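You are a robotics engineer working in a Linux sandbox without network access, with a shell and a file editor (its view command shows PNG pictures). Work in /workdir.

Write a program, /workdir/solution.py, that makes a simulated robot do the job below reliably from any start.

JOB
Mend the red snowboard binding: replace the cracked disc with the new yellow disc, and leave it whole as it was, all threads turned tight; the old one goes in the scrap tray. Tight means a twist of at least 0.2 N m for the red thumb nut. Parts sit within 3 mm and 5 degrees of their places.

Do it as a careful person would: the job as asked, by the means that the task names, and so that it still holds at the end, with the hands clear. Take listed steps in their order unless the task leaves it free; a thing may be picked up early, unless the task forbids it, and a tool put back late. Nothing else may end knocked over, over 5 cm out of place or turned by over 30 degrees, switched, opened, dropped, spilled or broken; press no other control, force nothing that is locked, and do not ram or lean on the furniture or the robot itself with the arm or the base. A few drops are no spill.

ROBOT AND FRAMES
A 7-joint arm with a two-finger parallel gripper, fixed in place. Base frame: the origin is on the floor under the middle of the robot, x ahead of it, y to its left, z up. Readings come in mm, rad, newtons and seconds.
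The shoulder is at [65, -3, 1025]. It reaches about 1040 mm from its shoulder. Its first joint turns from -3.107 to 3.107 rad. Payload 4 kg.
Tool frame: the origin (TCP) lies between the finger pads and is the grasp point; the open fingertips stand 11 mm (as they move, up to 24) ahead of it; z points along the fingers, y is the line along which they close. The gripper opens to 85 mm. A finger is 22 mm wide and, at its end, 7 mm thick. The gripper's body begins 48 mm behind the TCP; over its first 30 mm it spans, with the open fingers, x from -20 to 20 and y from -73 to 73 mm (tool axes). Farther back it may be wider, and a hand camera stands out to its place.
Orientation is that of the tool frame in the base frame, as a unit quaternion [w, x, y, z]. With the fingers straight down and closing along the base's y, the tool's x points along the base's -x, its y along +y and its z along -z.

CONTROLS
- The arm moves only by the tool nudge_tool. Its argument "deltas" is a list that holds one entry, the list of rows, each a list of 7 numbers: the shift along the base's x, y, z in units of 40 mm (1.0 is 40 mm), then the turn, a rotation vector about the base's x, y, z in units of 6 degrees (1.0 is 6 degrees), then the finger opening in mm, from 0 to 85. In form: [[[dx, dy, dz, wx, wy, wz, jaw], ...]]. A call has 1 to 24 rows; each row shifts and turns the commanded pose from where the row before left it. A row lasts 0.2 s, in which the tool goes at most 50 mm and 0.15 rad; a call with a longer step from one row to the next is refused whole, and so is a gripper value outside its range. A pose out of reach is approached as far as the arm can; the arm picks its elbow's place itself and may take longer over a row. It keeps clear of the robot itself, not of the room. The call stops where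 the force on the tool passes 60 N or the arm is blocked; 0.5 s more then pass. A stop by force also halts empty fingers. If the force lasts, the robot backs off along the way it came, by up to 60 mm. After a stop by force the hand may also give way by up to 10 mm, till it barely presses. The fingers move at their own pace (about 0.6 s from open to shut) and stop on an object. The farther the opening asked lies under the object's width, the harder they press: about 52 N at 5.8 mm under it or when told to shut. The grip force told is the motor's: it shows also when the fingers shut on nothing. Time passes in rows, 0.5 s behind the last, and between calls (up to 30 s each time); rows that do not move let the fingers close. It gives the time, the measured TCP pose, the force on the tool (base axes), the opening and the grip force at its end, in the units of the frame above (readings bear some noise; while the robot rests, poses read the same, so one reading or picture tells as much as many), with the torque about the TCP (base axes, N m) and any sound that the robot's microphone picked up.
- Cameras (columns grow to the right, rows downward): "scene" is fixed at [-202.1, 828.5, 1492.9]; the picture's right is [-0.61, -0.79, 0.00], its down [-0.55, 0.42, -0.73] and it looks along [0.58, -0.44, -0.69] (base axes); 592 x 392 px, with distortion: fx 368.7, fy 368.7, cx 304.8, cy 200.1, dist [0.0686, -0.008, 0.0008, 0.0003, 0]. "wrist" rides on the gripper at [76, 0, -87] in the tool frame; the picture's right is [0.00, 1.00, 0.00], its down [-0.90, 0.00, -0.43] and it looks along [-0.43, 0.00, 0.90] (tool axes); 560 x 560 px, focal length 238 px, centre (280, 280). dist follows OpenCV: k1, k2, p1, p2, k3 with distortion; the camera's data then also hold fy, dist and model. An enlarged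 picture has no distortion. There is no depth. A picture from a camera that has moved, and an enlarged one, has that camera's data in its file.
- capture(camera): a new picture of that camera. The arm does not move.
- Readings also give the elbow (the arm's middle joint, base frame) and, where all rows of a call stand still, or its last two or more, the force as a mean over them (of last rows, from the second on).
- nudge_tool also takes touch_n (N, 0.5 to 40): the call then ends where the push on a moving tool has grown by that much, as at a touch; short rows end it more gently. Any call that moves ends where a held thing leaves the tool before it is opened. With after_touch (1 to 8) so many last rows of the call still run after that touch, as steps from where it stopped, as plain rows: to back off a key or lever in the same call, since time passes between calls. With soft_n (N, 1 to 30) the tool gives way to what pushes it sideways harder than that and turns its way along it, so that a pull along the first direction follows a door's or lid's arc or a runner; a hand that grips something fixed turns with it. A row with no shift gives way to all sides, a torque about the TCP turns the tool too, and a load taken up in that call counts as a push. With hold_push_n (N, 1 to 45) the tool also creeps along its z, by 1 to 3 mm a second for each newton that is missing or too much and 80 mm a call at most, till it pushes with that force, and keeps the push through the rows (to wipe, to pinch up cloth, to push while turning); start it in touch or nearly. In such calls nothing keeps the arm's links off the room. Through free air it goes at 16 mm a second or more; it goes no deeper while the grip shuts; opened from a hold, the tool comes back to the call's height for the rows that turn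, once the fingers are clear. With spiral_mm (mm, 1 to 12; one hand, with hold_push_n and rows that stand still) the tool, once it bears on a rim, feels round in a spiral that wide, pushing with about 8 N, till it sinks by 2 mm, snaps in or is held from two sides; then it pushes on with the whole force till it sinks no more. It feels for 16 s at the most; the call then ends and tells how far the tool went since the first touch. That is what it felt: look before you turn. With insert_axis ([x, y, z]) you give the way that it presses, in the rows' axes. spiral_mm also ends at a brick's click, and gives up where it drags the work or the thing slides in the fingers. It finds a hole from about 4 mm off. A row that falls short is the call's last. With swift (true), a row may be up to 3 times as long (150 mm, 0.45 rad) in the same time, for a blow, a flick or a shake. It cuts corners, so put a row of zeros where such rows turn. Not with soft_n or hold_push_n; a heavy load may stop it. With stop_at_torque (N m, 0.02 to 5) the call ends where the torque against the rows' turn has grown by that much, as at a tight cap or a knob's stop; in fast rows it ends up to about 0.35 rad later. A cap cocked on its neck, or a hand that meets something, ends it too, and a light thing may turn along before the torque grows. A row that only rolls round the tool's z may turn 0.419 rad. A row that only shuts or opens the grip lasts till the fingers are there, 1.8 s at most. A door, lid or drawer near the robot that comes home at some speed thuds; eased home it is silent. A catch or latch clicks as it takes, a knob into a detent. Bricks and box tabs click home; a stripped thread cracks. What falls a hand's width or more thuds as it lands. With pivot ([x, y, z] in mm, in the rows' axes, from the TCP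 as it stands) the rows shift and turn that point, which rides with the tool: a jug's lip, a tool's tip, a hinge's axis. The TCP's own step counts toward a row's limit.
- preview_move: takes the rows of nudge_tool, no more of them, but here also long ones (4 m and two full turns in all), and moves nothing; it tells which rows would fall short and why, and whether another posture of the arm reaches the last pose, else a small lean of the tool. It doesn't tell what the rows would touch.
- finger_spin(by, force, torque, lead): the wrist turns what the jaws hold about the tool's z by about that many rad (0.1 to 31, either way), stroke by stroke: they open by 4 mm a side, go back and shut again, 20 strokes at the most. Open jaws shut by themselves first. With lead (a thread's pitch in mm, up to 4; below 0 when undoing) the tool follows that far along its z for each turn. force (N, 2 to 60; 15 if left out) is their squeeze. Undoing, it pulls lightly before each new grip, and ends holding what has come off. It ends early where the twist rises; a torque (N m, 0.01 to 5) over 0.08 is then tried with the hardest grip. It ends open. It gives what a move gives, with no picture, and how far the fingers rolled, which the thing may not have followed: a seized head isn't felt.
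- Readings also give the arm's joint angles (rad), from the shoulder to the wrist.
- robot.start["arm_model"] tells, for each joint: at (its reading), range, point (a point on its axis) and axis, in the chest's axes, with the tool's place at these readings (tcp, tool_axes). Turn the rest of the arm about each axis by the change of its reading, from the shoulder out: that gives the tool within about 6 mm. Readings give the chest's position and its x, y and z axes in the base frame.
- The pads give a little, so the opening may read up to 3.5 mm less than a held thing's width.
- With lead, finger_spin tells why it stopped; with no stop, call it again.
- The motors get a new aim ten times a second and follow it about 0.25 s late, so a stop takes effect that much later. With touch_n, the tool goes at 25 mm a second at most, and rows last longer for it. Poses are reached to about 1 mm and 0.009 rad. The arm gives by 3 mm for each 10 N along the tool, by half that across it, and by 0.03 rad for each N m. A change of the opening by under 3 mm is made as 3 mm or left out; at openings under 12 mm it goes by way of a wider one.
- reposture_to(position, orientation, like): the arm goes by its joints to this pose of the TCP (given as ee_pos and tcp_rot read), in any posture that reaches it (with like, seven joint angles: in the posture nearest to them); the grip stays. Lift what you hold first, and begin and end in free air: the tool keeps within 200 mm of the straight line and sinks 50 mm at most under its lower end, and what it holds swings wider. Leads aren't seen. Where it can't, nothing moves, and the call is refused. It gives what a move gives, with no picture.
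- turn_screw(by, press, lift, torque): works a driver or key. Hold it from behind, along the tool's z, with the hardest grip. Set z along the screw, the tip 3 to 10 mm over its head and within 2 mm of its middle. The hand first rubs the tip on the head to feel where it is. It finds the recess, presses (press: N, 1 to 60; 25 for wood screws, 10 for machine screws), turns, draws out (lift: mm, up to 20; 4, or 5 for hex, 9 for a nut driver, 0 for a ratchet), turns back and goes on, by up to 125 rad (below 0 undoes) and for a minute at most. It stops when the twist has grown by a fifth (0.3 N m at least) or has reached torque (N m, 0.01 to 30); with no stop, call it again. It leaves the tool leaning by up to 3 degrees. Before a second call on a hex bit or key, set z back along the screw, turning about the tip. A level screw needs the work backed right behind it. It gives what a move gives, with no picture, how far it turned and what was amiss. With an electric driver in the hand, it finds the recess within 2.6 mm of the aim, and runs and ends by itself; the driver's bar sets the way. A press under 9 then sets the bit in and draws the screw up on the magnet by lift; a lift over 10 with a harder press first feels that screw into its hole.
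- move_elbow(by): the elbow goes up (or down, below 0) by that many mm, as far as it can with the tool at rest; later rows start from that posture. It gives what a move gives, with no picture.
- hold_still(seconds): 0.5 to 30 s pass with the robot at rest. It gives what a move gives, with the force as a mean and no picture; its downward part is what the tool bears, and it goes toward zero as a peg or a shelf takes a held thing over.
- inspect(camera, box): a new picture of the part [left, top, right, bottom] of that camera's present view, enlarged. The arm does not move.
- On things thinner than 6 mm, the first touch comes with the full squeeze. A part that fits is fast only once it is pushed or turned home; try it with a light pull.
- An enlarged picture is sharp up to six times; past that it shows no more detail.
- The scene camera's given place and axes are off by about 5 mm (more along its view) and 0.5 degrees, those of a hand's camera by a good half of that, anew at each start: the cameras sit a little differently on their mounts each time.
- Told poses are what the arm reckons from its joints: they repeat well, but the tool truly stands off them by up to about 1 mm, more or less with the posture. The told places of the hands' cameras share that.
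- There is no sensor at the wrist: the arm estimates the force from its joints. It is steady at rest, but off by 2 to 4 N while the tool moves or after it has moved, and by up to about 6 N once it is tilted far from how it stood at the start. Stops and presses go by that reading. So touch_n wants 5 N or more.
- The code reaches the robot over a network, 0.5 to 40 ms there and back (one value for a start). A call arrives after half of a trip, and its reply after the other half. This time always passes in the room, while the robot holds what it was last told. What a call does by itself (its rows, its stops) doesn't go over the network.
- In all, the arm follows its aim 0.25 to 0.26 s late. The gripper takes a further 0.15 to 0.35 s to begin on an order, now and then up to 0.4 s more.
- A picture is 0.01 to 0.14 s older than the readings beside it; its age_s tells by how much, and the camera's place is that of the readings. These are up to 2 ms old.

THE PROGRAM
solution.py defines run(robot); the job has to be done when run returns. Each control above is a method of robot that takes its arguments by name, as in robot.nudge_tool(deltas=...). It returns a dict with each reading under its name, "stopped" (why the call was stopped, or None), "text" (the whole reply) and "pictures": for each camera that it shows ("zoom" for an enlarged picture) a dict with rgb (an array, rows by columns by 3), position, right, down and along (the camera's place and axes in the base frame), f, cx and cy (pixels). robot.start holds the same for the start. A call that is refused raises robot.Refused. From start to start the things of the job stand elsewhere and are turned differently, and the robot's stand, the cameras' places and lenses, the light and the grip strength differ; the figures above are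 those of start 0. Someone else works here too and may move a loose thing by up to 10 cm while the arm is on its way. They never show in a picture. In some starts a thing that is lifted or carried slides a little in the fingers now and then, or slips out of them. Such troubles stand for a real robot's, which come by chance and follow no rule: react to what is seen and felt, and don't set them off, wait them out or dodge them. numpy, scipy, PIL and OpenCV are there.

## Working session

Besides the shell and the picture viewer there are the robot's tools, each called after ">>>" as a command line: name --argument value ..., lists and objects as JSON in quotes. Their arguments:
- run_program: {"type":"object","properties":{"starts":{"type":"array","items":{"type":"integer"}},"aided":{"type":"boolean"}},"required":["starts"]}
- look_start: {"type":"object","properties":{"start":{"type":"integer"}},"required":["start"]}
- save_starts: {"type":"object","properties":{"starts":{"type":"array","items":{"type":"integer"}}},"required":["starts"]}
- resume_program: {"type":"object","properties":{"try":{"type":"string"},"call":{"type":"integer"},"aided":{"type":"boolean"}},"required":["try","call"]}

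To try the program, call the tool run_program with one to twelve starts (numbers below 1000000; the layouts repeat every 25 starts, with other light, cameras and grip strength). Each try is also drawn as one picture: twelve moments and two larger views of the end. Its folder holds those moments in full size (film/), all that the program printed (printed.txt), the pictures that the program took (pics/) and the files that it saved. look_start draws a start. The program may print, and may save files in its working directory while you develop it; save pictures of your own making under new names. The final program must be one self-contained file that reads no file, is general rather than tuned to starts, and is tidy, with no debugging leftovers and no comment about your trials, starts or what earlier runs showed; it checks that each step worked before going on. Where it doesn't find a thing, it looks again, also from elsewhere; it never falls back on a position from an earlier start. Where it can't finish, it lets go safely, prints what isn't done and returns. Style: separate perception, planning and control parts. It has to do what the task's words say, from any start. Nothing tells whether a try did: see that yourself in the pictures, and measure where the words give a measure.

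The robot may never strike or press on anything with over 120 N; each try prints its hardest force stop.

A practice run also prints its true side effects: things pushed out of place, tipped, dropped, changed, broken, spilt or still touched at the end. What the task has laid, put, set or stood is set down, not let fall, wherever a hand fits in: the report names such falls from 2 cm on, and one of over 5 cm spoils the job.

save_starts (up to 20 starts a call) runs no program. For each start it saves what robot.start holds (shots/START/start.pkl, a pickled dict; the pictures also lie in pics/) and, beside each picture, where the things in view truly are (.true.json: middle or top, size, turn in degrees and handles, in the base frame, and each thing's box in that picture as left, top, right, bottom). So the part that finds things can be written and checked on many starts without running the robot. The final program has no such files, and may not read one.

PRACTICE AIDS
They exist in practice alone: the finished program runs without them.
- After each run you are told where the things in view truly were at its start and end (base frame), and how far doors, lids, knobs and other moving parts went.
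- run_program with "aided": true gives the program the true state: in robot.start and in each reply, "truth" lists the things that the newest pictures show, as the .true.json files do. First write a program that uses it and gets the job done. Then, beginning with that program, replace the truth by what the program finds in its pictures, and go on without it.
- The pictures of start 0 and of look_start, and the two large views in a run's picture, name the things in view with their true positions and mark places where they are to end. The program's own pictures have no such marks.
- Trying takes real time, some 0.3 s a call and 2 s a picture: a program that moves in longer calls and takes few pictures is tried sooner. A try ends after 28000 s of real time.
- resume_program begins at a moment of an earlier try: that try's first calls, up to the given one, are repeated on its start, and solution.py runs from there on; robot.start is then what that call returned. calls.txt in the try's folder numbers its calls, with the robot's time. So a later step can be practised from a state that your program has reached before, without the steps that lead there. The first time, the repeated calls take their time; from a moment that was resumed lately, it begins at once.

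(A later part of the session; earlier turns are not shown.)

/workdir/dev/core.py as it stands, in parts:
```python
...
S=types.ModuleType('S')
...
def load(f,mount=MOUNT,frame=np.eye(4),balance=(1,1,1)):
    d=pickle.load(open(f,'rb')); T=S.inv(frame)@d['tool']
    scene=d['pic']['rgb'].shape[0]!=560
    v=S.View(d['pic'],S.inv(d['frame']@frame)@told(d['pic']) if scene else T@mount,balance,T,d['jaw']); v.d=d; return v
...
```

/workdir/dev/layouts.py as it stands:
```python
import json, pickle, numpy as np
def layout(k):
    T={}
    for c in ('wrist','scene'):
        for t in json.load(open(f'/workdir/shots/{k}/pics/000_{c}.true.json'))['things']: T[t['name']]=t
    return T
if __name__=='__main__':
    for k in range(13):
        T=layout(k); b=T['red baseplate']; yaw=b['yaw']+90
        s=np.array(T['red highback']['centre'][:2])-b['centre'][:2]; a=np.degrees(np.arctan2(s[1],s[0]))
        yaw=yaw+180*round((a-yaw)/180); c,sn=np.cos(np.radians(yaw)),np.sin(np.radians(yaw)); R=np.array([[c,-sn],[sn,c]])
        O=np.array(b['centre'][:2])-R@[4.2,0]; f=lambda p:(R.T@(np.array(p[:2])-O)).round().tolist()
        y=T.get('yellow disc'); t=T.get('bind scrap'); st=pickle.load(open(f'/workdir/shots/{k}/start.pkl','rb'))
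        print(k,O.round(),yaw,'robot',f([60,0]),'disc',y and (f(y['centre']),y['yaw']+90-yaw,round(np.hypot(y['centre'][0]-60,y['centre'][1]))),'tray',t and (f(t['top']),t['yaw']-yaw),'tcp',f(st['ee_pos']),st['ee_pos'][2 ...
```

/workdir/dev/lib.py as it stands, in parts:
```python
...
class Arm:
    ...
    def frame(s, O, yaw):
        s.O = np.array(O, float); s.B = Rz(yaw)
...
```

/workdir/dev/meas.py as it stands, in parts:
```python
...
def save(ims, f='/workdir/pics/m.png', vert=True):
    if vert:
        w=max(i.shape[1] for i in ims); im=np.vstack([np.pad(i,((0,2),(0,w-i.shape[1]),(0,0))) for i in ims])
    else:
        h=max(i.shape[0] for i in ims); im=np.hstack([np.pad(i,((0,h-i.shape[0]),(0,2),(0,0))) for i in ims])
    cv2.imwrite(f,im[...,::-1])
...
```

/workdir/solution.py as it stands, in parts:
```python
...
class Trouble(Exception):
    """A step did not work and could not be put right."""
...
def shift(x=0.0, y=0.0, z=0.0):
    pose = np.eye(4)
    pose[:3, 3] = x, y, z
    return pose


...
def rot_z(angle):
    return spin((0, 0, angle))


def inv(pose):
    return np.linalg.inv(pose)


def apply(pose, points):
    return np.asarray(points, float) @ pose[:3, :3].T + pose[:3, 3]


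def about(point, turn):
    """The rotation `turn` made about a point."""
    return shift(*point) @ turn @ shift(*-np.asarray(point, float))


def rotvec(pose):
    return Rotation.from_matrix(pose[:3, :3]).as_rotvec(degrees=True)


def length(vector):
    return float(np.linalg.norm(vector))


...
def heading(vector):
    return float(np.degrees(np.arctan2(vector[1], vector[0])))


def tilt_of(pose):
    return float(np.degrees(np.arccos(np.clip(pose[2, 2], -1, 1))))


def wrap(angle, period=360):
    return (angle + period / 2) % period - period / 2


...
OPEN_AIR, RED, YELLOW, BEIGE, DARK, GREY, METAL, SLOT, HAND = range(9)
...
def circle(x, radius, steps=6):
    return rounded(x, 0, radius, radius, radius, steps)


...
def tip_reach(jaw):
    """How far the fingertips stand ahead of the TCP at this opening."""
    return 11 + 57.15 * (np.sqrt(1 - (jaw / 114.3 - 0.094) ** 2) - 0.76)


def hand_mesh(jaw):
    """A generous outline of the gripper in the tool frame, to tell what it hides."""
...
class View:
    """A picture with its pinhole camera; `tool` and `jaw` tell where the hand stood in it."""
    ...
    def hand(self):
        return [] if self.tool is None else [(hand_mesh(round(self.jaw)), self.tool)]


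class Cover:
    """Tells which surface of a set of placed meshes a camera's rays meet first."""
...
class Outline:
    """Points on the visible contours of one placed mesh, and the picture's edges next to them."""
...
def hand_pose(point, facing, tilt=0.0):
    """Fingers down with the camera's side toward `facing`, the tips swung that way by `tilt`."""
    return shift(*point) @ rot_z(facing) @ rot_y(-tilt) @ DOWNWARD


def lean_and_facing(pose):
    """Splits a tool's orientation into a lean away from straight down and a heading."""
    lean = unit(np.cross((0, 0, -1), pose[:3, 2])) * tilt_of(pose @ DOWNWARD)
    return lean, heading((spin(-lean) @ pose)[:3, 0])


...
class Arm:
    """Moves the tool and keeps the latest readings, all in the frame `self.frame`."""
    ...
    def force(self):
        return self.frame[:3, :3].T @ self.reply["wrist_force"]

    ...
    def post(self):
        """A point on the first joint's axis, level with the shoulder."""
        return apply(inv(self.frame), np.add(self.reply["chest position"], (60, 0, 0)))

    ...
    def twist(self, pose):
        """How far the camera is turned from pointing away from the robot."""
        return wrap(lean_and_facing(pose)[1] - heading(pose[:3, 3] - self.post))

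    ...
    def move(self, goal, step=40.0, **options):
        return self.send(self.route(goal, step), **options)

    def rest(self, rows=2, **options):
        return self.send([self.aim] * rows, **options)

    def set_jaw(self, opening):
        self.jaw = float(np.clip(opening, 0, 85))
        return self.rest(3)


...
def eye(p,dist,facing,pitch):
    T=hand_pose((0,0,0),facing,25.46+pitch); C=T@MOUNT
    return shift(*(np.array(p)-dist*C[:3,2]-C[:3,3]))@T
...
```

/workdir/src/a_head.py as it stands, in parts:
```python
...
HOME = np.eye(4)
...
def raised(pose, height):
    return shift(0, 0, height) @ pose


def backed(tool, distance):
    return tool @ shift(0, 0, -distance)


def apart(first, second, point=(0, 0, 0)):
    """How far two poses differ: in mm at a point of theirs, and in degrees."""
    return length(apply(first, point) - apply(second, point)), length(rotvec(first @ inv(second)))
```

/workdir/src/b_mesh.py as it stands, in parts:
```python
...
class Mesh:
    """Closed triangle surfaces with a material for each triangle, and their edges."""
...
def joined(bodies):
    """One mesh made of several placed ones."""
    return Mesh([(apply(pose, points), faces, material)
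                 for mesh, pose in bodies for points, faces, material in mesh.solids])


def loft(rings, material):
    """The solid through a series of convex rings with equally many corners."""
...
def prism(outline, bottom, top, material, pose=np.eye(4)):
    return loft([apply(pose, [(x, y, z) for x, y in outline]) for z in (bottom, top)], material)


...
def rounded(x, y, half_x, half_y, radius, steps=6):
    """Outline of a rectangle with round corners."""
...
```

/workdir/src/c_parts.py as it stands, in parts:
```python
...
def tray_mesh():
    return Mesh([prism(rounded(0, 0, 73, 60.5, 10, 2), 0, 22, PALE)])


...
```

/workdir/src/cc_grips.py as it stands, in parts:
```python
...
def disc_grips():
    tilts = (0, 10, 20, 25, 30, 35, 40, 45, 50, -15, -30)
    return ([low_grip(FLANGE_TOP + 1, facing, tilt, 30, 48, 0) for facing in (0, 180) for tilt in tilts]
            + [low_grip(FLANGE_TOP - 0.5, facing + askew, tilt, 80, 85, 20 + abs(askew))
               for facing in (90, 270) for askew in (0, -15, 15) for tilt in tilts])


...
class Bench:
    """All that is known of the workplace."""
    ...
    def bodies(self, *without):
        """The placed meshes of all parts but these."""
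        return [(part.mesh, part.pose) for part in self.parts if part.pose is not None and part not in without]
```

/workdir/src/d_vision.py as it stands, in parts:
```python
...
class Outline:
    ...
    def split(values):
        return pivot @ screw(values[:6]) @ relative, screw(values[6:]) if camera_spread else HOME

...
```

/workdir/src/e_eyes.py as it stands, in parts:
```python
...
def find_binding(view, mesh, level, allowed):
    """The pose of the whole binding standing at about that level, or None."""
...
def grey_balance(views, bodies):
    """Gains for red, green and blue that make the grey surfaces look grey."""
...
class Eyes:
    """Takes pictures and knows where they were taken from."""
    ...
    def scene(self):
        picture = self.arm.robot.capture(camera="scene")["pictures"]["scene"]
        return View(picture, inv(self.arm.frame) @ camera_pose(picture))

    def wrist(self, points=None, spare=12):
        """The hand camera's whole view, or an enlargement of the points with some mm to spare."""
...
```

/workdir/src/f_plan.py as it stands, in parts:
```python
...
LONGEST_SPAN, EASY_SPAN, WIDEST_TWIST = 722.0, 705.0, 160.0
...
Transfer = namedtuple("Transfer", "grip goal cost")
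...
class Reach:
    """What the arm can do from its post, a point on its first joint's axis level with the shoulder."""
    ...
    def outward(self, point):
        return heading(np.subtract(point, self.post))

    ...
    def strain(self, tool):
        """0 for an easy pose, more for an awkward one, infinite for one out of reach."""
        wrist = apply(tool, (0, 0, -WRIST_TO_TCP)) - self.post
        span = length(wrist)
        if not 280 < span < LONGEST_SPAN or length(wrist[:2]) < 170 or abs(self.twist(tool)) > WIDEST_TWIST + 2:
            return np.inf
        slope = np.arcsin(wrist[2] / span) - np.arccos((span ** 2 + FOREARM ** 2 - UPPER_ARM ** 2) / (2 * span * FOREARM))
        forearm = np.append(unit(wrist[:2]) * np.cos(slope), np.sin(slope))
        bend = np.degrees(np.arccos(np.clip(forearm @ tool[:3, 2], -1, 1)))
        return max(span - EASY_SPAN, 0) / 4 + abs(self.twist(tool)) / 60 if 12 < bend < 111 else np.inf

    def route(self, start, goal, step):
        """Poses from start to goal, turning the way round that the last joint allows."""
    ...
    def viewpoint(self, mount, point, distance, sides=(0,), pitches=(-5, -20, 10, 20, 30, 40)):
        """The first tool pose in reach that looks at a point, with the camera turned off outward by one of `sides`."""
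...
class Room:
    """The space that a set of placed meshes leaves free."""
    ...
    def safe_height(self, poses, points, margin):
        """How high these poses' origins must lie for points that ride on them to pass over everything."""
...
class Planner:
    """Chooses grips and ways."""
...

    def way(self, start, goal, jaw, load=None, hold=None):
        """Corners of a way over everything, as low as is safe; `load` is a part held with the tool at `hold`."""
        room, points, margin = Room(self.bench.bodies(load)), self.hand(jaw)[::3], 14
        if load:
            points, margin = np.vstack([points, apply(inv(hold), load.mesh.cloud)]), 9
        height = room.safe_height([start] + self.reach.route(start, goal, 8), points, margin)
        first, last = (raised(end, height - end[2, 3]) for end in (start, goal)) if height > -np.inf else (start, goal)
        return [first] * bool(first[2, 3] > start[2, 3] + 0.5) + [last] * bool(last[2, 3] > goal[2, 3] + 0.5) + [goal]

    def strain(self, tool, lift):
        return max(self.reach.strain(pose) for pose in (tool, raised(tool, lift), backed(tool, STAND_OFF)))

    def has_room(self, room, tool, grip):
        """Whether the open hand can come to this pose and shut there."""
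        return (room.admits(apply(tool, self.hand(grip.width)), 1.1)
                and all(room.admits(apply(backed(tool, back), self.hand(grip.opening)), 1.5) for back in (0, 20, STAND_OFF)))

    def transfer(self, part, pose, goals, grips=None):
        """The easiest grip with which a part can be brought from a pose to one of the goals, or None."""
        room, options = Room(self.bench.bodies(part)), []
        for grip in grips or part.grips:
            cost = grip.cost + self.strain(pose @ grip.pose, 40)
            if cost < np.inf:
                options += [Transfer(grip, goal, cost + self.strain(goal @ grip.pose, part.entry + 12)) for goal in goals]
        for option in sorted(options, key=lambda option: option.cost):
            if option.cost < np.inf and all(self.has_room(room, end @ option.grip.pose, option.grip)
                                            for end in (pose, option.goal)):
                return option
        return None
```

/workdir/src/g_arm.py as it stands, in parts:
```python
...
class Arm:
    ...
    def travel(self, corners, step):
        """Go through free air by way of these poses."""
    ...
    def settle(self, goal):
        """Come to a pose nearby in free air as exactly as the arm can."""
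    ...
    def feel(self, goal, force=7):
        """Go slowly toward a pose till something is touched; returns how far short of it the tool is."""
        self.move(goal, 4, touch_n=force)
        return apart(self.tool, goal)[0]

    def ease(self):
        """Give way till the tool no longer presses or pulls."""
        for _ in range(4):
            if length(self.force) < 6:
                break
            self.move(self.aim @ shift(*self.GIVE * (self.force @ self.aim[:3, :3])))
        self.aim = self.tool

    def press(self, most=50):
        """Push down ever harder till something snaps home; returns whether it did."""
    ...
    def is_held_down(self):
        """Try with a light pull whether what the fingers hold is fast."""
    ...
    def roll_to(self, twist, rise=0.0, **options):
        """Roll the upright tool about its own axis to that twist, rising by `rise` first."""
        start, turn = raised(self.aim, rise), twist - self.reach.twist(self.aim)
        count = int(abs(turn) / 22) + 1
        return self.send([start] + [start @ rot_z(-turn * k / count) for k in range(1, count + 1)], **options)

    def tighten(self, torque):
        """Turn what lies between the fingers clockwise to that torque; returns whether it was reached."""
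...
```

```bash
cd /workdir; mkdir -p bak; cat > src/h_job.py <<'E'
# ================================================================ control: looking, holding and carrying

BENCH_LEVEL = 770.0     # a first guess; the pictures and a touch tell the true height
LOOKOUTS = [(60, 380), (130, 170), (0, 0), (130, -180), (-110, -180), (-110, 170), (100, 560), (0, -400)]


def on_table(points):
    return (points[..., 0] > -200) & (points[..., 0] < 340) & (points[..., 1] > -500) & (points[..., 1] < 650)


class Worker:
    """Finds parts, takes them, carries them and sets them down, and deals with what goes wrong in that."""

    def __init__(self, robot):
        self.arm, self.bench = Arm(robot), Bench()
        self.reach, self.eyes = self.arm.reach, Eyes(self.arm)
        self.planner = Planner(self.bench, self.reach)
        self.load = self.grip = self.hold = None

    # ---------------------------------------------------------------- moving

    def go(self, goal, jaw=None):
        """Take the tool to a pose, over whatever lies between; an empty hand opens to `jaw` on the way."""
        if jaw is not None and not self.load:
            self.arm.jaw = jaw
        corners = self.planner.way(self.arm.aim, goal, max(self.arm.width, self.arm.jaw), self.load, self.hold)
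        self.arm.travel(corners, 25 if self.load else 36)
        self.follow()

    def follow(self):
        """Check that the load is still in the fingers, and note where that puts it."""
        if self.load:
            self.load.pose = self.arm.tool @ inv(self.hold)
            if self.arm.width < max(self.grip.width - 12, 2.5):
                raise Slipped

    def face(self, point, distance, sides=(0, 25, -25), **choices):
        """Aim the hand camera at a point, if the arm can."""
        tool = self.reach.viewpoint(self.eyes.mount, np.array(point, float), distance, sides, **choices)
        if tool is not None:
            self.go(tool, 85)
        return tool is not None

    # ---------------------------------------------------------------- the first look

    def survey(self):
        """Find the binding, make it the frame of all that follows, and calibrate the hand camera on it."""
        whole = joined([(part.mesh, part.pose) for part in self.bench.binding])
        self.arm.reframe(self.spot_binding(whole))
        self.arm.travel([raised(self.arm.aim, max(260 - self.arm.aim[2, 3], 0))], 36)
        side, views = np.sign(self.reach.twist(self.arm.aim)) or 1, []
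        for turn, distance, pitch in ((100 * side, 280, -5), (0, 240, -20), (-100 * side, 260, -5)):
            if not self.face((0, 0, 40), distance, (turn, 0.7 * turn), pitches=(pitch, -5, 10, 20)):
                raise Trouble("the binding is out of reach")
            views.append(self.eyes.wrist(whole.points, 12 if views else 50))
            if len(views) == 1:
                self.reframe(recognise(views, whole, RED, [], whole.middle, [rot_z(yaw) for yaw in (-8, 0, 8)],
                                       [30, 30, 30, 0.05, 0.05, 9])[0], views)
        self.calibrate(whole, views, 0, 20)
        self.calibrate(whole, views, self.touch_board(), 0.01)
        self.eyes.balance = grey_balance(views, [(whole, HOME)])

    def spot_binding(self, whole):
        """The binding's rough pose, from the scene camera or else from a sweep of the hand camera."""
        def in_reach(points):
            return np.linalg.norm(points[..., :2] - self.reach.post[:2], axis=-1) < 900

        pose = find_binding(self.eyes.scene(), whole, BENCH_LEVEL, in_reach)
        first = self.reach.outward(self.arm.tool[:3, 3])
        for swing in (0, 25, 50, 25, 0, -25, -50):
            if pose is not None:
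                return pose
            point = apply(shift(*self.reach.post[:2]) @ rot_z(first + swing), (560, 0, BENCH_LEVEL))
            self.arm.travel([self.reach.viewpoint(self.eyes.mount, point, 450, pitches=(10, 20, 30))], 36)
            pose = find_binding(self.eyes.wrist(), whole, BENCH_LEVEL, in_reach)
        raise Trouble("the red binding is nowhere to be seen")

    def reframe(self, frame, views):
        self.arm.reframe(frame)
        for view in views:
            view.pose, view.tool = inv(frame) @ view.pose, inv(frame) @ view.tool

    def calibrate(self, whole, views, level, doubt):
        pose, agreement, correction = fit(views, whole, shift(0, 0, level), [], [20, 20, doubt, 0.05, 0.05, 5], 10,
                                          pivot=shift(0, 0, level), camera_spread=[3, 3, 8, 0.5, 0.5, 0.5])
        if agreement < SURE:
            raise Trouble("the red binding does not look as it should")
        self.eyes.mount = self.eyes.mount @ correction
        self.reframe(shift(*pose[:3, 3]) @ rot_z(heading(pose[:3, 0])), views)

    def touch_board(self):
        """The height of the board's top, felt with the shut fingers beside the binding."""
        tool = hand_pose((0, -120, tip_reach(0)), lean_and_facing(self.arm.aim)[1])
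        self.go(raised(tool, 40), 0)
        for _ in range(3):
            self.arm.feel(raised(tool, -22))
            level = self.arm.tool[2, 3] - tool[2, 3]
            if level < 20:
                break
        self.arm.move(raised(self.arm.tool, 30))
        return level

    # ---------------------------------------------------------------- finding parts

    def confirm(self, part, spread=ON_LEVEL):
        """Look from here whether a part lies about where it was; if so, note its exact pose."""
        if part.pose is None:
            return False
        view, others = self.eyes.wrist(apply(part.pose, part.mesh.points), 20), self.bench.bodies(part)
        pose, agreement, _ = fit([view], part.mesh, part.pose, others, spread, min(part.mesh.radius / 3, 9))
        if agreement > SURE:
            part.pose = pose
        return agreement > SURE

    def locate(self, part):
        """Look at a part where it should be, and search for it if it is not there."""
        if part.pose is None or not (self.face(part.middle, 170 + part.mesh.radius) and self.confirm(part)):
            self.search(part)

    def search(self, part):
        """Look over the table, first where the part was last, and examine whatever has its colour."""
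        last = np.array(LOOKOUTS[0] + (0,)) if part.pose is None else part.middle
        part.pose, part.fast, tried = None, False, []
        for place in [last[:2]] + sorted(LOOKOUTS, key=lambda place: length(last[:2] - place)):
            if self.face((*place, 0), 360):
                view = self.eyes.wrist()
                for point in spots(view, part.mesh, part.material, self.bench.bodies(self.load), -10, on_table, 3):
                    if all(length(point - other) > 20 for other in tried):
                        tried.append(point)
                        if self.examine(part, point):
                            return
        raise Trouble(f"the {part.name} is nowhere to be found")

    def examine(self, part, point):
        """Look at a spot from two sides and see whether the part lies there."""
        views, box = [], point + (part.mesh.radius + 25) * np.vstack([np.eye(3), -np.eye(3)])
        for side in (-1, 1) if self.reach.twist(self.arm.aim) < 0 else (1, -1):
            if self.face(point, 190 + part.mesh.radius, side * np.array([55, 40, 25, 10]), pitches=(-20, 15, 25, 35, 45)):
                views.append(self.eyes.wrist(box))
        if not views:
            return False
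        others = self.bench.bodies()
        pose, agreement = recognise(views, part.mesh, part.material, others, point,
                                    [rot_z(yaw) for yaw in range(0, 180, 15)], [10, 10, 10, 0.3, 0.3, 15])
        part.pose = pose if agreement > SURE else None
        return agreement > SURE

    def sight_load(self):
        """See how the load sits in the fingers now."""
        part, error = self.load, HOME
        if part.sighting and np.all(np.less(apart(part.sighting[0], self.hold), (15, 12))):
            error = part.sighting[1]
        view = self.eyes.wrist(apply(part.pose, part.mesh.points))
        self.follow()
        pose, agreement = find_in_hand(view, part.mesh, part.pose @ error, self.bench.bodies(part))
        if agreement > 0.55:
            self.hold = error @ inv(pose) @ view.tool
            self.follow()

    def learn_sighting(self):
        """While the load still sits in its place, see how far a fit from this side is off."""
        part = self.load
        view = self.eyes.wrist(apply(part.pose, part.mesh.points))
        pose, agreement = find_in_hand(view, part.mesh, part.pose, self.bench.bodies(part))
        if agreement > 0.55:
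            part.sighting = self.hold, inv(part.pose) @ pose

    # ---------------------------------------------------------------- taking and setting down

    def take(self, part, transfer):
        """Shut the fingers on a part; False if it is not where the transfer was planned for."""
        grip, planned = transfer.grip, part.pose
        self.go(backed(part.pose @ grip.pose, STAND_OFF), grip.opening)
        if not part.fast:
            if not self.confirm(part):
                self.search(part)
            if np.any(np.greater(apart(part.pose, planned, grip.pose[:3, 3]), (8, 8))):
                return False
            self.go(backed(part.pose @ grip.pose, STAND_OFF), grip.opening)
        tool = part.pose @ grip.pose
        self.arm.settle(backed(tool, 35))
        if self.arm.feel(tool, 9) < 3 or self.arm.feel(tool, 12) < 3:
            self.arm.set_jaw(0)
            self.arm.rest()
            if abs(self.arm.width - grip.width) < 4 and self.arm.width > 2.5:
                self.load, self.grip, self.hold = part, grip, inv(part.pose) @ self.arm.tool
                return True
        self.let_go(grip.opening)
        self.search(part)
        return False

    def let_go(self, opening):
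        self.load = None
        self.arm.ease()
        self.arm.set_jaw(opening)
        self.arm.move(backed(self.arm.aim, STAND_OFF), 15)

    def hover(self, goal, height):
        """Hold the load exactly over a goal, however it may have slid on the way."""
        self.go(raised(goal, height + 6) @ self.hold)
        for _ in range(3):
            self.sight_load()
            if np.all(np.less(apart(self.load.pose, raised(goal, height), self.load.mesh.middle), (0.6, 0.5))):
                break
            self.arm.settle(raised(goal, height) @ self.hold)
            self.follow()

    def set_down(self, goal):
        """Lower the load till it stands, and let go."""
        self.go(raised(goal, 12) @ self.hold)
        self.sight_load()
        self.arm.move(raised(goal, 8) @ self.hold)
        for _ in range(3):
            self.arm.feel(raised(goal, -6) @ self.hold, 6)
            self.follow()
            if self.load.pose[2, 3] < goal[2, 3] + 4:
                break
        self.let_go(self.grip.opening)

    def bring(self, part, goals, finish, free=None):
        """Take a part and do `finish` with it at one of the goals; take it anew as often as that fails."""
        for _ in range(8):
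            transfer = self.planner.transfer(part, part.pose, goals)
            if transfer is None:
                raise Trouble(f"the {part.name} lies where the hand cannot take it")
            try:
                if self.take(part, transfer):
                    (free or self.lift)(part)
                    if finish(transfer.goal) is not False:
                        return
            except Slipped:
                part.pose = self.arm.tool @ inv(self.hold)
                self.load = None
                self.arm.move(backed(self.arm.tool, STAND_OFF))
                self.search(part)
        raise Trouble(f"the {part.name} could not be brought to its place")

    def lift(self, part):
        """Draw the load straight up out of whatever holds it."""
        if part.fast:
            self.learn_sighting()
        height = self.arm.tool[2, 3]
        self.arm.move(raised(self.arm.aim, max(part.entry + 4, 19) if part.fast else 12), 3 if part.fast else 6)
        if self.arm.tool[2, 3] < height + 5:
            self.arm.ease()
            self.let_go(self.grip.opening)
            raise Trouble(f"the {part.name} does not come out")
        part.fast = False
        self.follow()
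        self.sight_load()


# ================================================================ control: the job

NUT_TORQUE = 0.35
NUT_GRIP = 26.0     # height of the TCP over the underside of a nut that is turned


class Job(Worker):
    """The steps of the repair."""

    def steps(self):
        bench = self.bench
        clipped = [bench.strap, bench.highback, bench.footbed]
        yield "find the binding", self.survey
        yield "find the yellow disc", lambda: self.search(bench.new_disc)
        yield "find the scrap tray", lambda: self.search(bench.tray)
        for part in clipped:
            yield f"take off the {part.name}", lambda part=part: self.bring(part, [part.park], self.set_down)
        for nut in bench.nuts:
            yield "take off a thumb nut", lambda nut=nut: self.bring(nut, [nut.park], self.set_down, self.unscrew)
        yield "put the cracked disc in the scrap tray", self.scrap_old_disc
        yield "fit the yellow disc", lambda: self.bring(bench.new_disc, bench.new_disc.homes, self.seat)
        for nut in bench.nuts:
            yield "tighten a thumb nut", lambda nut=nut: self.bring(nut, nut.homes, self.screw_on)
        for part in reversed(clipped):
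            yield f"click the {part.name} home", lambda part=part: self.bring(part, part.homes, self.click_home)
        yield "check the mended binding", self.check

    def unscrew(self, nut):
        """Turn the nut in the fingers off its stud, if it is on one."""
        home = nut.homes[0][:3, 3]
        for stroke in range(14 if length(nut.pose[:3, 3] - home) < 8 else 0):
            if stroke:
                self.regrip(-WIDEST_TWIST)
            self.arm.roll_to(WIDEST_TWIST, 0.9)
            if (stroke > 3 or not nut.fast) and not self.arm.is_held_down():
                break
        nut.fast = False
        self.hold = hand_pose((0, 0, NUT_GRIP), 0)
        self.lift(nut)

    def regrip(self, twist):
        self.arm.set_jaw(34)
        self.arm.roll_to(twist)
        self.arm.set_jaw(0)

    def scrap_old_disc(self):
        tray, disc = self.bench.tray, self.bench.old_disc
        self.bring(disc, [tray.pose @ shift(0, 0, 3.5) @ rot_z(yaw) for yaw in range(0, 360, 30)], self.set_down)

    def lower_into(self, goal):
        """Feel the load into what takes it; returns whether it went in."""
        for _ in range(2):
            gap = self.arm.feel(raised(goal, -5) @ self.hold) - 5
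            if gap < 3.5:
                break
        if gap > 3.5:
            self.arm.rest(5, hold_push_n=10, spiral_mm=3.5, insert_axis=[0, 0, -1])
            self.arm.ease()
        self.follow()
        return self.load.pose[2, 3] < goal[2, 3] + 3.5

    def seat(self, goal):
        for _ in range(4):
            self.hover(goal, self.load.entry + 4)
            if self.lower_into(goal):
                self.load.pose = goal
                self.let_go(self.grip.opening)
                return
            self.arm.move(raised(self.arm.tool, 15))
        raise Trouble(f"the {self.load.name} does not go into its place")

    def screw_on(self, goal):
        nut = self.load
        turn = self.reach.outward(goal[:3, 3]) + WIDEST_TWIST - lean_and_facing(goal @ self.hold)[1]
        self.hover(goal @ rot_z(turn), nut.entry + 5)
        self.arm.feel(raised(self.arm.aim, -10), 6)
        for stroke in range(7):
            if stroke:
                self.regrip(WIDEST_TWIST)
            if self.arm.roll_to(-WIDEST_TWIST, -0.9, stop_at_torque=0.3):
                break
        if not self.arm.tighten(NUT_TORQUE):
            raise Trouble("a thumb nut does not get tight")
        nut.pose, nut.fast = goal, True
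        self.let_go(self.grip.opening)

    def click_home(self, goal):
        part = self.load
        for yaw in (0, 0, 1.5, -1.5, 0):
            self.hover(about(apply(goal, part.mesh.middle), rot_z(yaw)) @ goal, part.entry + 4)
            self.arm.sounds.clear()
            if self.lower_into(goal) and self.arm.press():
                part.pose, part.fast = goal, True
                self.let_go(self.grip.opening)
                return
            self.arm.move(raised(self.arm.tool, part.entry + 6), 5)
        raise Trouble(f"the {part.name} does not click home")

    def check(self):
        self.face((0, 0, 40), 300)


def run(robot):
    job = Job(robot)
    steps = list(job.steps())
    for done, (_, step) in enumerate(steps):
        try:
            step()
        except Trouble as trouble:
            print(f"Stopped: {trouble}. Not done: " + "; ".join(name for name, _ in steps[done:]) + ".")
            return
    print("The binding is mended and the cracked disc lies in the scrap tray.")
E
cat > dev/dbg.py <<'E'
# ---- debugging harness (never part of the final program)
import pickle, time, functools, traceback
np.set_printoptions(suppress=True, linewidth=200, precision=1)
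DBG = dict(job=None, n=0, truth={}, depth=0, t0=time.time())
def pp(P): return 'None' if P is None else f"{P[:3,3].round(1)}{rotvec(P).round(1)}".replace('  ',' ')
def say(*a):
    j=DBG['job']; print(f"[{j.arm.reply['time_s']:.0f}]"+' '*DBG['depth'],*a,flush=True)
def state():
    a=DBG['job'].arm; lean,fac=lean_and_facing(a.tool)
    return f"p={a.tool[:3,3]} l={lean[:2].round()} f={fac:.0f} F={a.force.round()} w={a.width}"
TN={'strap':'red strap','highback':'red highback','footbed':'red-striped footbed','thumb nut':'red thumb nut','cracked disc':'cracked disc','yellow disc':'yellow disc','scrap tray':'bind scrap','baseplate':'red baseplate'}
def true_of(part):
    a=DBG['job'].arm; out=[]
    for x in DBG['truth'] or []:
        if x['name'].startswith(TN.get(part.name,'?')):
            out.append((apply(inv(a.frame),x.get('centre',x.get('top'))),x))
    if not out or part.pose is None: return ''
    c,x=min(out,key=lambda o:length(o[0]-part.middle))
    return f"TRUTH-err {(part.middle-c).round(1)} dyaw {wrap(heading((a.frame@part.pose)[:3,0])-x.get('yaw',0),90):.1f} tilt {tilt_of(part.pose):.1f}/{x.get('tilt')}"
class Spy:
    def __init__(s,r): s.r=r; s.start=r.start; s.Refused=r.Refused
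    def __getattr__(s,n):
        f=getattr(s.r,n)
        def g(**k):
            r=f(**k)
            if r.get('truth') and n in('capture','inspect'):
                t=r['truth']; DBG['truth']=t['things'] if isinstance(t,dict) else t
            if n not in('capture','inspect','preview_move'):
                ex=[l[:130] for l in r['text'].split('\n') if l and not l.startswith(('time_s','ee_pos','tcp_rot','wrist_','grip_w','grasp_f','joint a','elbow','chest','truth','joints allow','mean force','stops so far'))]
                if ex and DBG['job']: print(f"[{r['time_s']:.0f}]"+' '*DBG['depth'],'  !',' | '.join(ex).replace('the force on the tool','F'),flush=True)
            return r
        return g
def overlay(views,bodies,name):
    ims=[]
    for v in views:
        im=np.ascontiguousarray((255*(np.clip(v.image[...,:3],0,255)/255)**.8).astype(np.uint8))
        cov=Cover(v,bodies+v.hand())
        if bodies:
            o=Outline(v,*bodies[0],cov)
            for q in o.pixels: cv2.circle(im,tuple(q.round().astype(int).tolist()),1,(0,255,0),-1)
        ims.append(im)
    cv2.imwrite(name+'.jpg',np.hstack(ims)[...,::-1],[cv2.IMWRITE_JPEG_QUALITY,80])
def dump(tag,views,mesh,pose,others,**extra):
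    DBG['n']+=1; name=f"{DBG['n']:03d}_{tag}"; j=DBG['job']
    overlay(views,([(mesh,pose)] if pose is not None else [])+list(others),name)
    pickle.dump(dict(views=[dict(pic=v.pic,pose=v.pose,tool=v.tool,jaw=v.jaw,balance=v.balance) for v in views],pose=pose,frame=j.arm.frame,post=j.reach.post,
        parts=[(p.name,p.pose) for p in j.bench.parts],truth=DBG['truth'],load=j.load and j.load.name,**extra),open(name+'.pkl','wb'))
    return name[:3]
_vi=View.__init__
def _v(s,picture,pose,balance=(1,1,1),tool=None,jaw=None): _vi(s,picture,pose,balance,tool,jaw); s.pic=picture; s.balance=balance; DBG['view']=s
View.__init__=_v
_fit=fit
def fit(*a,**k):
    r=_fit(*a,**k); DBG['fit']=(a[0],a[1],r[0],a[3],r[1],a[2]); return r
_rec=recognise
def recognise(views,mesh,material,others,point,*a,**k):
    t=time.time(); r=_rec(views,mesh,material,others,point,*a,**k); say('recognise',dump('rec',views,mesh,r[0],others,point=point,material=material),np.round(point),pp(r[0]),round(r[1],2),f'{time.time()-t:.0f}s'); return r
_fih=find_in_hand
def find_in_hand(view,mesh,pose,others):
    r=_fih(view,mesh,pose,others); d=inv(view.tool)@r[0]@inv(pose)@view.tool
    say('in-hand',dump('hand',[view],mesh,r[0],others,start=pose),'moved',pp(d),round(r[1],2)); return r
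_spots=spots
def spots(view,mesh,material,others,*a,**k):
    r=_spots(view,mesh,material,others,*a,**k)
    if DBG['job'] and not DBG.get('quiet'): say('spots',dump('spots',[view],mesh,None,[],material=material),[p.round().tolist() for p in r])
    return r
def trace(cls,name,after=None,before=True):
    if not hasattr(cls,name): return
    f=getattr(cls,name)
    @functools.wraps(f)
    def g(s,*a,**k):
        if before: say(name,*[x.name for x in a if isinstance(x,Part)])
        DBG['depth']+=1
        try: r=f(s,*a,**k)
        except Exception as e:
            DBG['depth']-=1
            if not getattr(e,'said',0): say('EXC in',name,repr(e),state()); e.said=1
            raise
        DBG['depth']-=1
        if after: after(s,r,*a)
        return r
    setattr(cls,name,g)
def _conf(s,r,part,*a):
    if 'fit' in DBG and part.pose is not None:
        v,m,p,o,ag,p0=DBG['fit']; say('confirm',part.name,dump('conf',v,m,p,o,start=p0),r,round(ag,2),'moved',np.round(apart(p,p0,m.middle),1),pp(p),true_of(part))
def _cal(s,r,*a):
    v,m,p,o,ag,p0=DBG['fit']; say('calibrate',dump('cal',v,m,HOME,o),pp(p),round(ag,2),'post',s.reach.post.round(),'z',s.arm.frame[2,3].round(2),true_of(s.bench.baseplate))
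trace(Worker,'calibrate',_cal,False); trace(Worker,'confirm',_conf,False)
trace(Worker,'search',lambda s,r,p,*a:say('found',pp(p.pose),true_of(p))); trace(Worker,'bring')
trace(Worker,'take',lambda s,r,p,t:say('take',r,'cost',round(t.cost),state(),'goal',pp(t.goal)),False)
trace(Worker,'sight_load',lambda s,r:say('  load',pp(s.load.pose),true_of(s.load)),False)
trace(Worker,'let_go',lambda s,r,*a:say('let go',state()),False)
for n in ('press','is_held_down','tighten','feel'): trace(Arm,n,lambda s,r,*a,n=n:say(n,np.round(r,1) if n=='feel' else r,state()),False)
trace(Job,'lower_into',lambda s,r,*a:say('lower_into',r,state()),False)
_ji=Job.__init__
def _j(s,robot): _ji(s,robot); DBG['job']=s
Job.__init__=_j
_run=run
def run(robot):
    try: _run(Spy(robot))
    except Exception: traceback.print_exc()
    print('real',round(time.time()-DBG['t0']),'cpu',round(time.process_time()))
E
cat > dev/mk.sh <<'E'
#!/bin/bash
# mk.sh [files] : sources + given dev files -> solution.py
cd /workdir; python3 - "$@" <<'P'
import sys,glob
t='\n\n'.join(open(f).read().strip('\n')+'\n' for f in sorted(glob.glob('src/*.py'))+sys.argv[1:])
open('solution.py','w').write(t); compile(t,'solution.py','exec')
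P
E
cat > dev/t3.py <<'E'
from core import *
import time
from layouts import layout
b=S.Bench(); t=time.time(); [p.mesh.cloud for p in b.parts]; print('clouds',time.time()-t,[len(p.mesh.cloud) for p in b.parts],len(S.hand_mesh(48).cloud))
for k in range(13):
    T=layout(k); bp=T['red baseplate']; yaw=bp['yaw']+90
    s=np.array(T['red highback']['centre'][:2])-bp['centre'][:2]; yaw+=180*round((S.heading(s)-yaw)/180)
    F=S.shift(*bp['centre'][:2],772)@S.rot_z(yaw)@S.shift(-4.2,0,0); post=S.apply(S.inv(F),(60,0,1025))
    b=S.Bench(); R=S.Reach(post); P=S.Planner(b,R); out=[]; t=time.time()
    y=T.get('yellow disc'); tr=T.get('bind scrap')
    if y: b.new_disc.pose=S.shift(*S.apply(S.inv(F),y['centre'])[:2],-32.5)@S.rot_z(y['yaw']+90-yaw)
    if tr: b.tray.pose=S.shift(*S.apply(S.inv(F),tr['top'])[:2],-32)@S.rot_z(tr['yaw']-yaw)
    def do(p,goals):
        r=P.transfer(p,p.pose,goals)
        if r is None: out.append(p.name[:4]+' NONE'); p.pose=goals[0]; return
        w=P.way(S.raised(p.pose,p.entry+4 if p.fast else 12)@r.grip.pose,S.raised(r.goal,12 if p.fast else p.entry+10)@r.grip.pose,r.grip.width,p,r.grip.pose)
        out.append(f"{p.name[:4]} {r.cost:.0f} z{(w[0]@S.inv(r.grip.pose))[2,3]-max(p.pose[2,3],r.goal[2,3]):.0f}"+('!' if max(R.strain(x) for x in w)==np.inf else '')); p.pose=r.goal; p.fast=False
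    for p in (b.strap,b.highback,b.footbed,*b.nuts): do(p,[p.park])
    if tr: do(b.old_disc,[b.tray.pose@S.shift(0,0,3.5)@S.rot_z(a) for a in range(0,360,30)])
    else: b.old_disc.pose=None
    if y: do(b.new_disc,b.new_disc.homes)
    for p in (*b.nuts,b.footbed,b.highback,b.strap): do(p,p.homes)
    print(k,post[:2].round(),out,round(time.time()-t,1))
E
cd dev; python3 t3.py
```

```text
clouds 0.19252967834472656 [95324, 10104, 3588, 294, 294, 5402, 5149, 3026, 3588, 7446] 9848
0 [-523.   28.] ['stra 3 z63', 'high 3 z25', 'foot 0 z37', 'thum 0 z25', 'thum 0 z25', 'crac NONE', 'yell 32 z42', 'thum 0 z35', 'thum 0 z25', 'foot 0 z37', 'high 3 z25', 'stra 3 z63'] 16.1
1 [-472.  -72.] ['stra 3 z63', 'high 3 z25', 'foot 1 z37', 'thum 0 z25', 'thum 0 z25', 'crac NONE', 'yell 32 z43', 'thum 0 z25', 'thum 0 z25', 'foot 1 z37', 'high 3 z25', 'stra 3 z63'] 9.7
2 [-472.  -72.] ['stra 3 z63', 'high 3 z25', 'foot 1 z37', 'thum 0 z25', 'thum 0 z25', 'crac NONE', 'yell 32 z46', 'thum 0 z25', 'thum 0 z25', 'foot 1 z37', 'high 3 z25', 'stra 3 z63'] 15.1
3 [-455.  -80.] ['stra 3 z63', 'high 3 z25', 'foot 1 z37', 'thum 0 z25', 'thum 0 z25', 'crac NONE', 'yell 44 z42', 'thum 0 z25', 'thum 0 z25', 'foot 1 z37', 'high 3 z25', 'stra 3 z63'] 13.5
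4 [-522.   78.] ['stra 4 z63', 'high 3 z25', 'foot 0 z37', 'thum 0 z25', 'thum 1 z25', 'crac NONE', 'yell 13 z41', 'thum 0 z35', 'thum 1 z25', 'foot 0 z37', 'high 3 z25', 'stra 4 z63'] 17.0
5 [-572. -122.] ['stra 3 z63', 'high 3 z25', 'foot 1 z37', 'thum 0 z25', 'thum 0 z25', 'crac NONE', 'yell 57 z42', 'thum 0 z25', 'thum 0 z25', 'foot 1 z37', 'high 3 z25', 'stra 3 z63'] 8.3
6 [-622.  -23.] ['stra 20 z63!', 'high 17 z25', 'foot 0 z37', 'thum 0 z25', 'thum 0 z25', 'crac NONE', 'yell 53 z42', 'thum 0 z25', 'thum 0 z25', 'foot 0 z37', 'high 17 z25', 'stra 20 z63!'] 9.6
7 [-573.  -23.] ['stra 3 z63', 'high 3 z25', 'foot 0 z37', 'thum 0 z25', 'thum 0 z25', 'crac NONE', 'yell NONE', 'thum 0 z25', 'thum 0 z25', 'foot 0 z37', 'high 3 z25', 'stra 3 z63'] 12.7
8 [-573.  -23.] ['stra 3 z63', 'high 3 z25', 'foot 0 z37', 'thum 0 z25', 'thum 0 z25', 'crac NONE', 'yell 22 z41', 'thum 0 z25', 'thum 0 z25', 'foot 0 z37', 'high 3 z25', 'stra 3 z63'] 12.7
9 [-472.  -72.] ['stra 3 z63', 'high 3 z25', 'foot 1 z37', 'thum 0 z25', 'thum 0 z25', 'crac NONE', 'yell 32 z46', 'thum 0 z25', 'thum 0 z25', 'foot 1 z37', 'high 3 z25', 'stra 3 z63'] 13.7
10 [-572.  -73.] ['stra 3 z63', 'high 3 z25', 'foot 0 z37', 'thum 0 z25', 'thum 0 z25', 'crac NONE', 'yell NONE', 'thum 0 z25', 'thum 0 z25', 'foot 0 z37', 'high 3 z25', 'stra 3 z63'] 11.6
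11 [-622.  -72.] ['stra 7 z63!', 'high 5 z25', 'foot 0 z37', 'thum 0 z25', 'thum 0 z25', 'crac NONE', 'yell NONE', 'thum 0 z25', 'thum 0 z25', 'foot 0 z37', 'high 5 z25', 'stra 7 z63!'] 8.2
12 [-572.  -73.] ['stra 3 z63', 'high 3 z25', 'foot 0 z37', 'thum 0 z25', 'thum 0 z25', 'crac NONE', 'yell 59 z43', 'thum 0 z25', 'thum 0 z25', 'foot 0 z37', 'high 3 z25', 'stra 3 z63'] 12.2
```

```bash
cd /workdir/dev; cat > t4.py <<'E'
from core import *
from layouts import layout
for k in (7,10,11):
    T=layout(k); bp=T['red baseplate']; yaw=bp['yaw']+90
    s=np.array(T['red highback']['centre'][:2])-bp['centre'][:2]; yaw+=180*round((S.heading(s)-yaw)/180)
    F=S.shift(*bp['centre'][:2],772)@S.rot_z(yaw)@S.shift(-4.2,0,0); post=S.apply(S.inv(F),(60,0,1025))
    R=S.Reach(post); y=T['yellow disc']; D=S.shift(*S.apply(S.inv(F),y['centre'])[:2],-32.5)@S.rot_z(y['yaw']+90-yaw)
    print(k,pp(D),R.outward(D[:3,3]))
    b=S.Bench(); P=S.Planner(b,R); room=S.Room([(p.mesh,p.pose) for p in (b.board,b.baseplate)])
    for g in b.new_disc.grips:
        sp=[S.length(S.apply(t,(0,0,-309.5))-post) for t in (D@g.pose,S.raised(D@g.pose,40),S.backed(D@g.pose,45))]
        if sp[0]<722: print('  ',g.cost,g.width,np.round(sp),P.strain(D@g.pose,40),[P.strain(h@g.pose,35) for h in b.new_disc.homes],P.has_room(room,D@g.pose,g),[P.has_room(room,h@g.pose,g) for h in b.new_disc.homes])
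E
python3 t4.py; cd ..; python3 - <<'E'
from PIL import Image
a=Image.open('runs/016_start6/far0.png').crop((190,240,340,380)).resize((750,700),Image.BICUBIC); b=Image.open('runs/016_start11/far0.png'); W=Image.new('RGB',(1310,700)); W.paste(a,(0,0)); W.paste(b,(750,0)); W.save('pics/m.png')
E
```

```text
7 [178.86 391.03 -32.5 ] [  -0.   -0. -174.] 28.82527543454378
   30 30 [715. 717. 697.] 5.5861072017863895 [inf, inf] True [True, True]
   30 30 [715. 717. 697.] 3.510925949553539 [inf, inf] True [True, True]
   35 30 [693. 694. 672.] 0.4961099996347466 [inf, inf] True [True, True]
   40 30 [672. 673. 648.] 0.5156812465599567 [inf, 0.06397799169871424] True [False, False]
   45 30 [654. 653. 626.] 0.5352315046143299 [inf, 0.06906753428183189] True [False, False]
   50 30 [638. 636. 607.] 0.5544298141302296 [inf, 0.0745229971942436] True [False, False]
10 [166.83 318.2  -32.5 ] [0. 0. 9.] 27.887193504094718
   25 30 [713. 716. 699.] 3.1076662003828845 [inf, inf] True [True, True]
   30 30 [689. 691. 670.] 0.3984685403093285 [inf, inf] True [True, True]
   30 30 [689. 691. 670.] 2.614181156951044 [inf, inf] False [True, True]
   35 30 [665. 667. 643.] 0.415535645096944 [inf, inf] True [True, True]
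   40 30 [644. 644. 618.] 0.4329457257194567 [0.20353211401745738, inf] True [False, False]
   45 30 [625. 624. 596.] 0.4504541325131991 [0.21926835172854833, inf] True [False, False]
   50 30 [608. 606. 576.] 0.46776513001945924 [0.23602137252879912, inf] False [False, False]
11 [106.73 375.47 -32.5 ] [  -0.   -0. -144.] 31.548552799851198
   30 30 [698. 700. 678.] inf [inf, inf] False [True, True]
   30 30 [698. 700. 678.] 0.09399759688712095 [inf, inf] True [True, True]
   35 30 [673. 674. 649.] 0.09810104749502292 [inf, inf] True [True, True]
   40 30 [650. 650. 621.] 0.10231558396580974 [inf, inf] True [False, False]
   45 30 [629. 628. 596.] inf [inf, 0.18790260285846236] False [False, False]
   50 30 [610. 608. 574.] inf [inf, 0.2002676486518311] False [False, False]
```

View /workdir/pics/m.png

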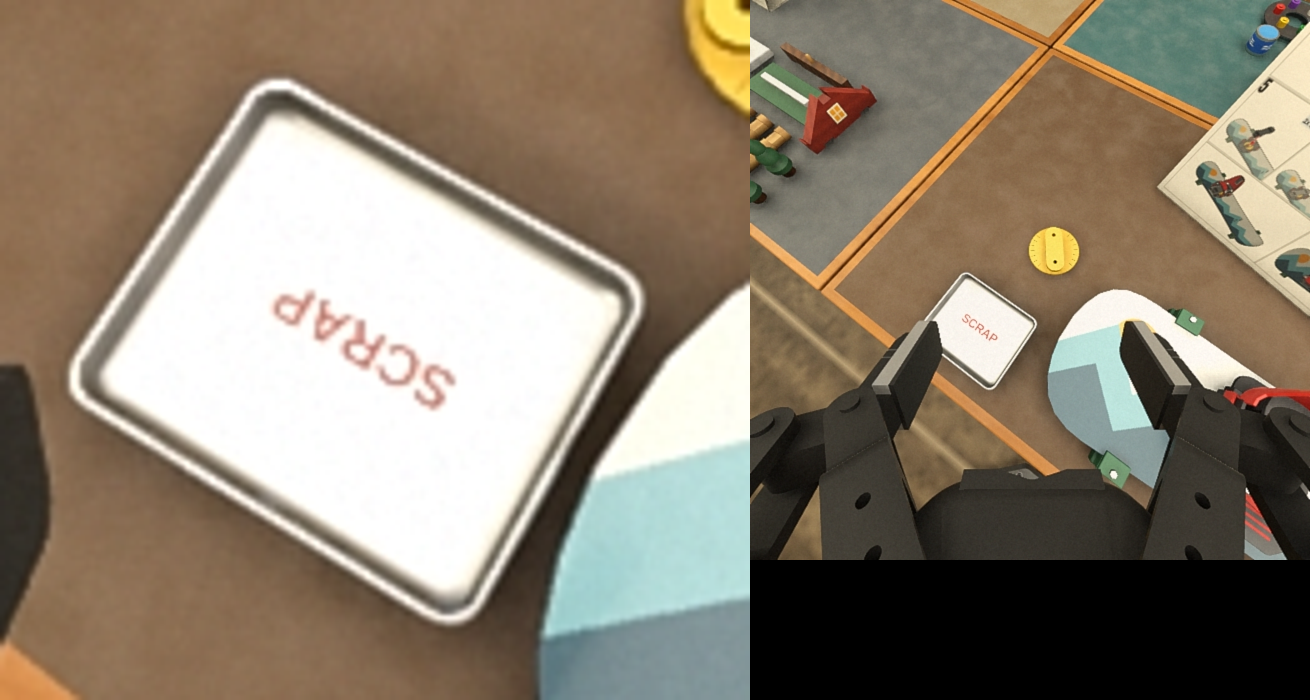

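```bash
cd /workdir; python3 - <<'E'
def sub(p,a,b):
    t=open(p).read(); assert t.count(a)==1,(p,a,t.count(a)); open(p,'w').write(t.replace(a,b))
sub('src/f_plan.py','''        return max(span - EASY_SPAN, 0) / 4 + abs(self.twist(tool)) / 60 if 12 < bend < 111 else np.inf
''','''        return max(span - EASY_SPAN, 12 - bend, 0) / 4 + abs(self.twist(tool)) / 60 if bend < 111 else np.inf
''')
t=open('src/f_plan.py').read()
a=t.index('    def way(self'); b=t.index('    def strain(self, tool, lift)')
t=t[:a]+'''    def way(self, start, goal, jaw, load=None, hold=None):
        """Corners of a way over everything, as low as is safe; `load` is a part held with the tool at `hold`."""
        room, points, margin = Room(self.bench.bodies(load)), self.hand(jaw)[::5], 14
        if load:
            points, margin = np.vstack([points, apply(inv(hold), load.mesh.cloud)]), 9
        across, along, _ = goal[:3, 3] - start[:3, 3]
        bends = [[shift(across, 0, 0) @ start], [shift(0, along, 0) @ start]] if load and min(abs(across), abs(along)) > 40 else []
        ways = []
        for bend in [[]] + bends:
            corners = [start, *bend, goal]
            poses = [start] + [pose for leg in zip(corners, corners[1:]) for pose in self.reach.route(*leg, 10)]
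            height = room.safe_height(poses, points, margin)
            over = [raised(corner, max(height - corner[2, 3], 0)) for corner in corners]
            ways.append((max(height, 0) + 8 * len(bend), over[over[0][2, 3] < start[2, 3] + 0.5:]))
        corners = min(ways, key=lambda way: way[0])[1]
        return corners + [goal] * bool(corners[-1][2, 3] > goal[2, 3])

'''+t[b:]
t=t.replace("over[over[0][2, 3] < start[2, 3] + 0.5:]","over if height > start[2, 3] else over[1:]")
a=t.index('        for option in sorted(options')
t=t[:a]+'''        for grip, goal, cost in sorted(options, key=lambda option: option.cost):
            start, end = pose @ grip.pose, goal @ grip.pose
            if cost < np.inf and self.has_room(room, start, grip) and self.has_room(room, end, grip):
                way = self.way(raised(start, 12), raised(end, 12), grip.width, part, grip.pose)
                if all(self.reach.strain(corner) < np.inf for corner in way):
                    return Transfer(grip, goal, cost)
        return None
'''
t=t.replace("self.strain(pose @ grip.pose, 40)","self.strain(pose @ grip.pose, part.entry + 5)").replace("part.entry + 12)) for goal","part.entry + 10)) for goal")
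open('src/f_plan.py','w').write(t)
sub('src/cc_grips.py','facing, tilt, 30, 48, 0)','facing, tilt, 30, 43, 0)')
sub('src/c_parts.py','''    return Mesh([prism(rounded(0, 0, 73, 60.5, 10, 2), 0, 22, PALE)])
''','''    outer, inner = (rounded(0, 0, 75 - wall, 62.5 - wall, 12 - wall, 3) for wall in (0, 3))
    sections = [[(*out, 0), (*out, 24), (*within, 24), (*within, 0)] for out, within in zip(outer, inner)]
    return Mesh([prism(rounded(0, 0, 68, 55.5, 5, 3), 0, 4, PALE), loft(sections[:7], METAL),
                 loft(sections[6:] + sections[:1], METAL)])
''')
E
cd dev; python3 t3.py
```

```text
clouds 0.23598122596740723 [95324, 10104, 3588, 294, 294, 5402, 5149, 3026, 3588, 9758] 9848
0 [-523.   28.] ['stra 3 z25', 'high 3 z25', 'foot 0 z37', 'thum 0 z25', 'thum 0 z25', 'crac 0 z41', 'yell 32 z32', 'thum 0 z39', 'thum 0 z25', 'foot 0 z37', 'high 3 z25', 'stra 3 z25'] 3.3
1 [-472.  -72.] ['stra 3 z25', 'high 3 z25', 'foot 1 z37', 'thum 0 z25', 'thum 0 z25', 'crac 10 z41', 'yell 32 z32', 'thum 0 z25', 'thum 0 z25', 'foot 1 z37', 'high 3 z25', 'stra 3 z25'] 2.8
2 [-472.  -72.] ['stra 3 z25', 'high 3 z25', 'foot 1 z37', 'thum 0 z25', 'thum 0 z25', 'crac 1 z41', 'yell 28 z32', 'thum 0 z25', 'thum 0 z25', 'foot 1 z37', 'high 3 z25', 'stra 3 z25'] 3.2
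3 [-455.  -80.] ['stra 3 z25', 'high 3 z25', 'foot 1 z37', 'thum 0 z25', 'thum 0 z25', 'crac 0 z41', 'yell 43 z42', 'thum 0 z25', 'thum 0 z25', 'foot 1 z37', 'high 3 z25', 'stra 3 z25'] 3.4
4 [-522.   78.] ['stra 4 z25', 'high 3 z25', 'foot 0 z37', 'thum 0 z25', 'thum 1 z25', 'crac 0 z41', 'yell 12 z32', 'thum 0 z39', 'thum 1 z25', 'foot 0 z37', 'high 3 z25', 'stra 4 z25'] 3.1
5 [-572. -122.] ['stra 3 z25', 'high 3 z25', 'foot 1 z37', 'thum 0 z25', 'thum 0 z25', 'crac 10 z42', 'yell 57 z42', 'thum 0 z25', 'thum 0 z25', 'foot 1 z37', 'high 3 z25', 'stra 3 z25'] 3.0
6 [-622.  -23.] ['stra 20 z25', 'high 17 z25', 'foot 0 z37', 'thum 0 z25', 'thum 0 z25', 'crac 11 z41', 'yell 53 z32', 'thum 0 z25', 'thum 0 z25', 'foot 0 z37', 'high 17 z25', 'stra 20 z25'] 2.8
7 [-573.  -23.] ['stra 3 z25', 'high 3 z25', 'foot 0 z37', 'thum 0 z25', 'thum 0 z25', 'crac 0 z41', 'yell 36 z32', 'thum 0 z25', 'thum 0 z25', 'foot 0 z37', 'high 3 z25', 'stra 3 z25'] 3.1
8 [-573.  -23.] ['stra 3 z25', 'high 3 z25', 'foot 0 z37', 'thum 0 z25', 'thum 0 z25', 'crac 0 z41', 'yell 22 z41', 'thum 0 z25', 'thum 0 z25', 'foot 0 z37', 'high 3 z25', 'stra 3 z25'] 3.1
9 [-472.  -72.] ['stra 3 z25', 'high 3 z25', 'foot 1 z37', 'thum 0 z25', 'thum 0 z25', 'crac 0 z41', 'yell 22 z32', 'thum 0 z25', 'thum 0 z25', 'foot 1 z37', 'high 3 z25', 'stra 3 z25'] 3.1
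10 [-572.  -73.] ['stra 3 z25', 'high 3 z25', 'foot 0 z37', 'thum 0 z25', 'thum 0 z25', 'crac 0 z41', 'yell 28 z32', 'thum 0 z25', 'thum 0 z25', 'foot 0 z37', 'high 3 z25', 'stra 3 z25'] 2.9
11 [-622.  -72.] ['stra 7 z25', 'high 5 z25', 'foot 0 z37', 'thum 0 z25', 'thum 0 z25', 'crac 10 z41', 'yell 31 z42', 'thum 0 z25', 'thum 0 z25', 'foot 0 z37', 'high 5 z25', 'stra 7 z25'] 2.7
12 [-572.  -73.] ['stra 3 z25', 'high 3 z25', 'foot 0 z37', 'thum 0 z25', 'thum 0 z25', 'crac 0 z41', 'yell 59 z33', 'thum 0 z25', 'thum 0 z25', 'foot 0 z37', 'high 3 z25', 'stra 3 z25'] 2.9
```

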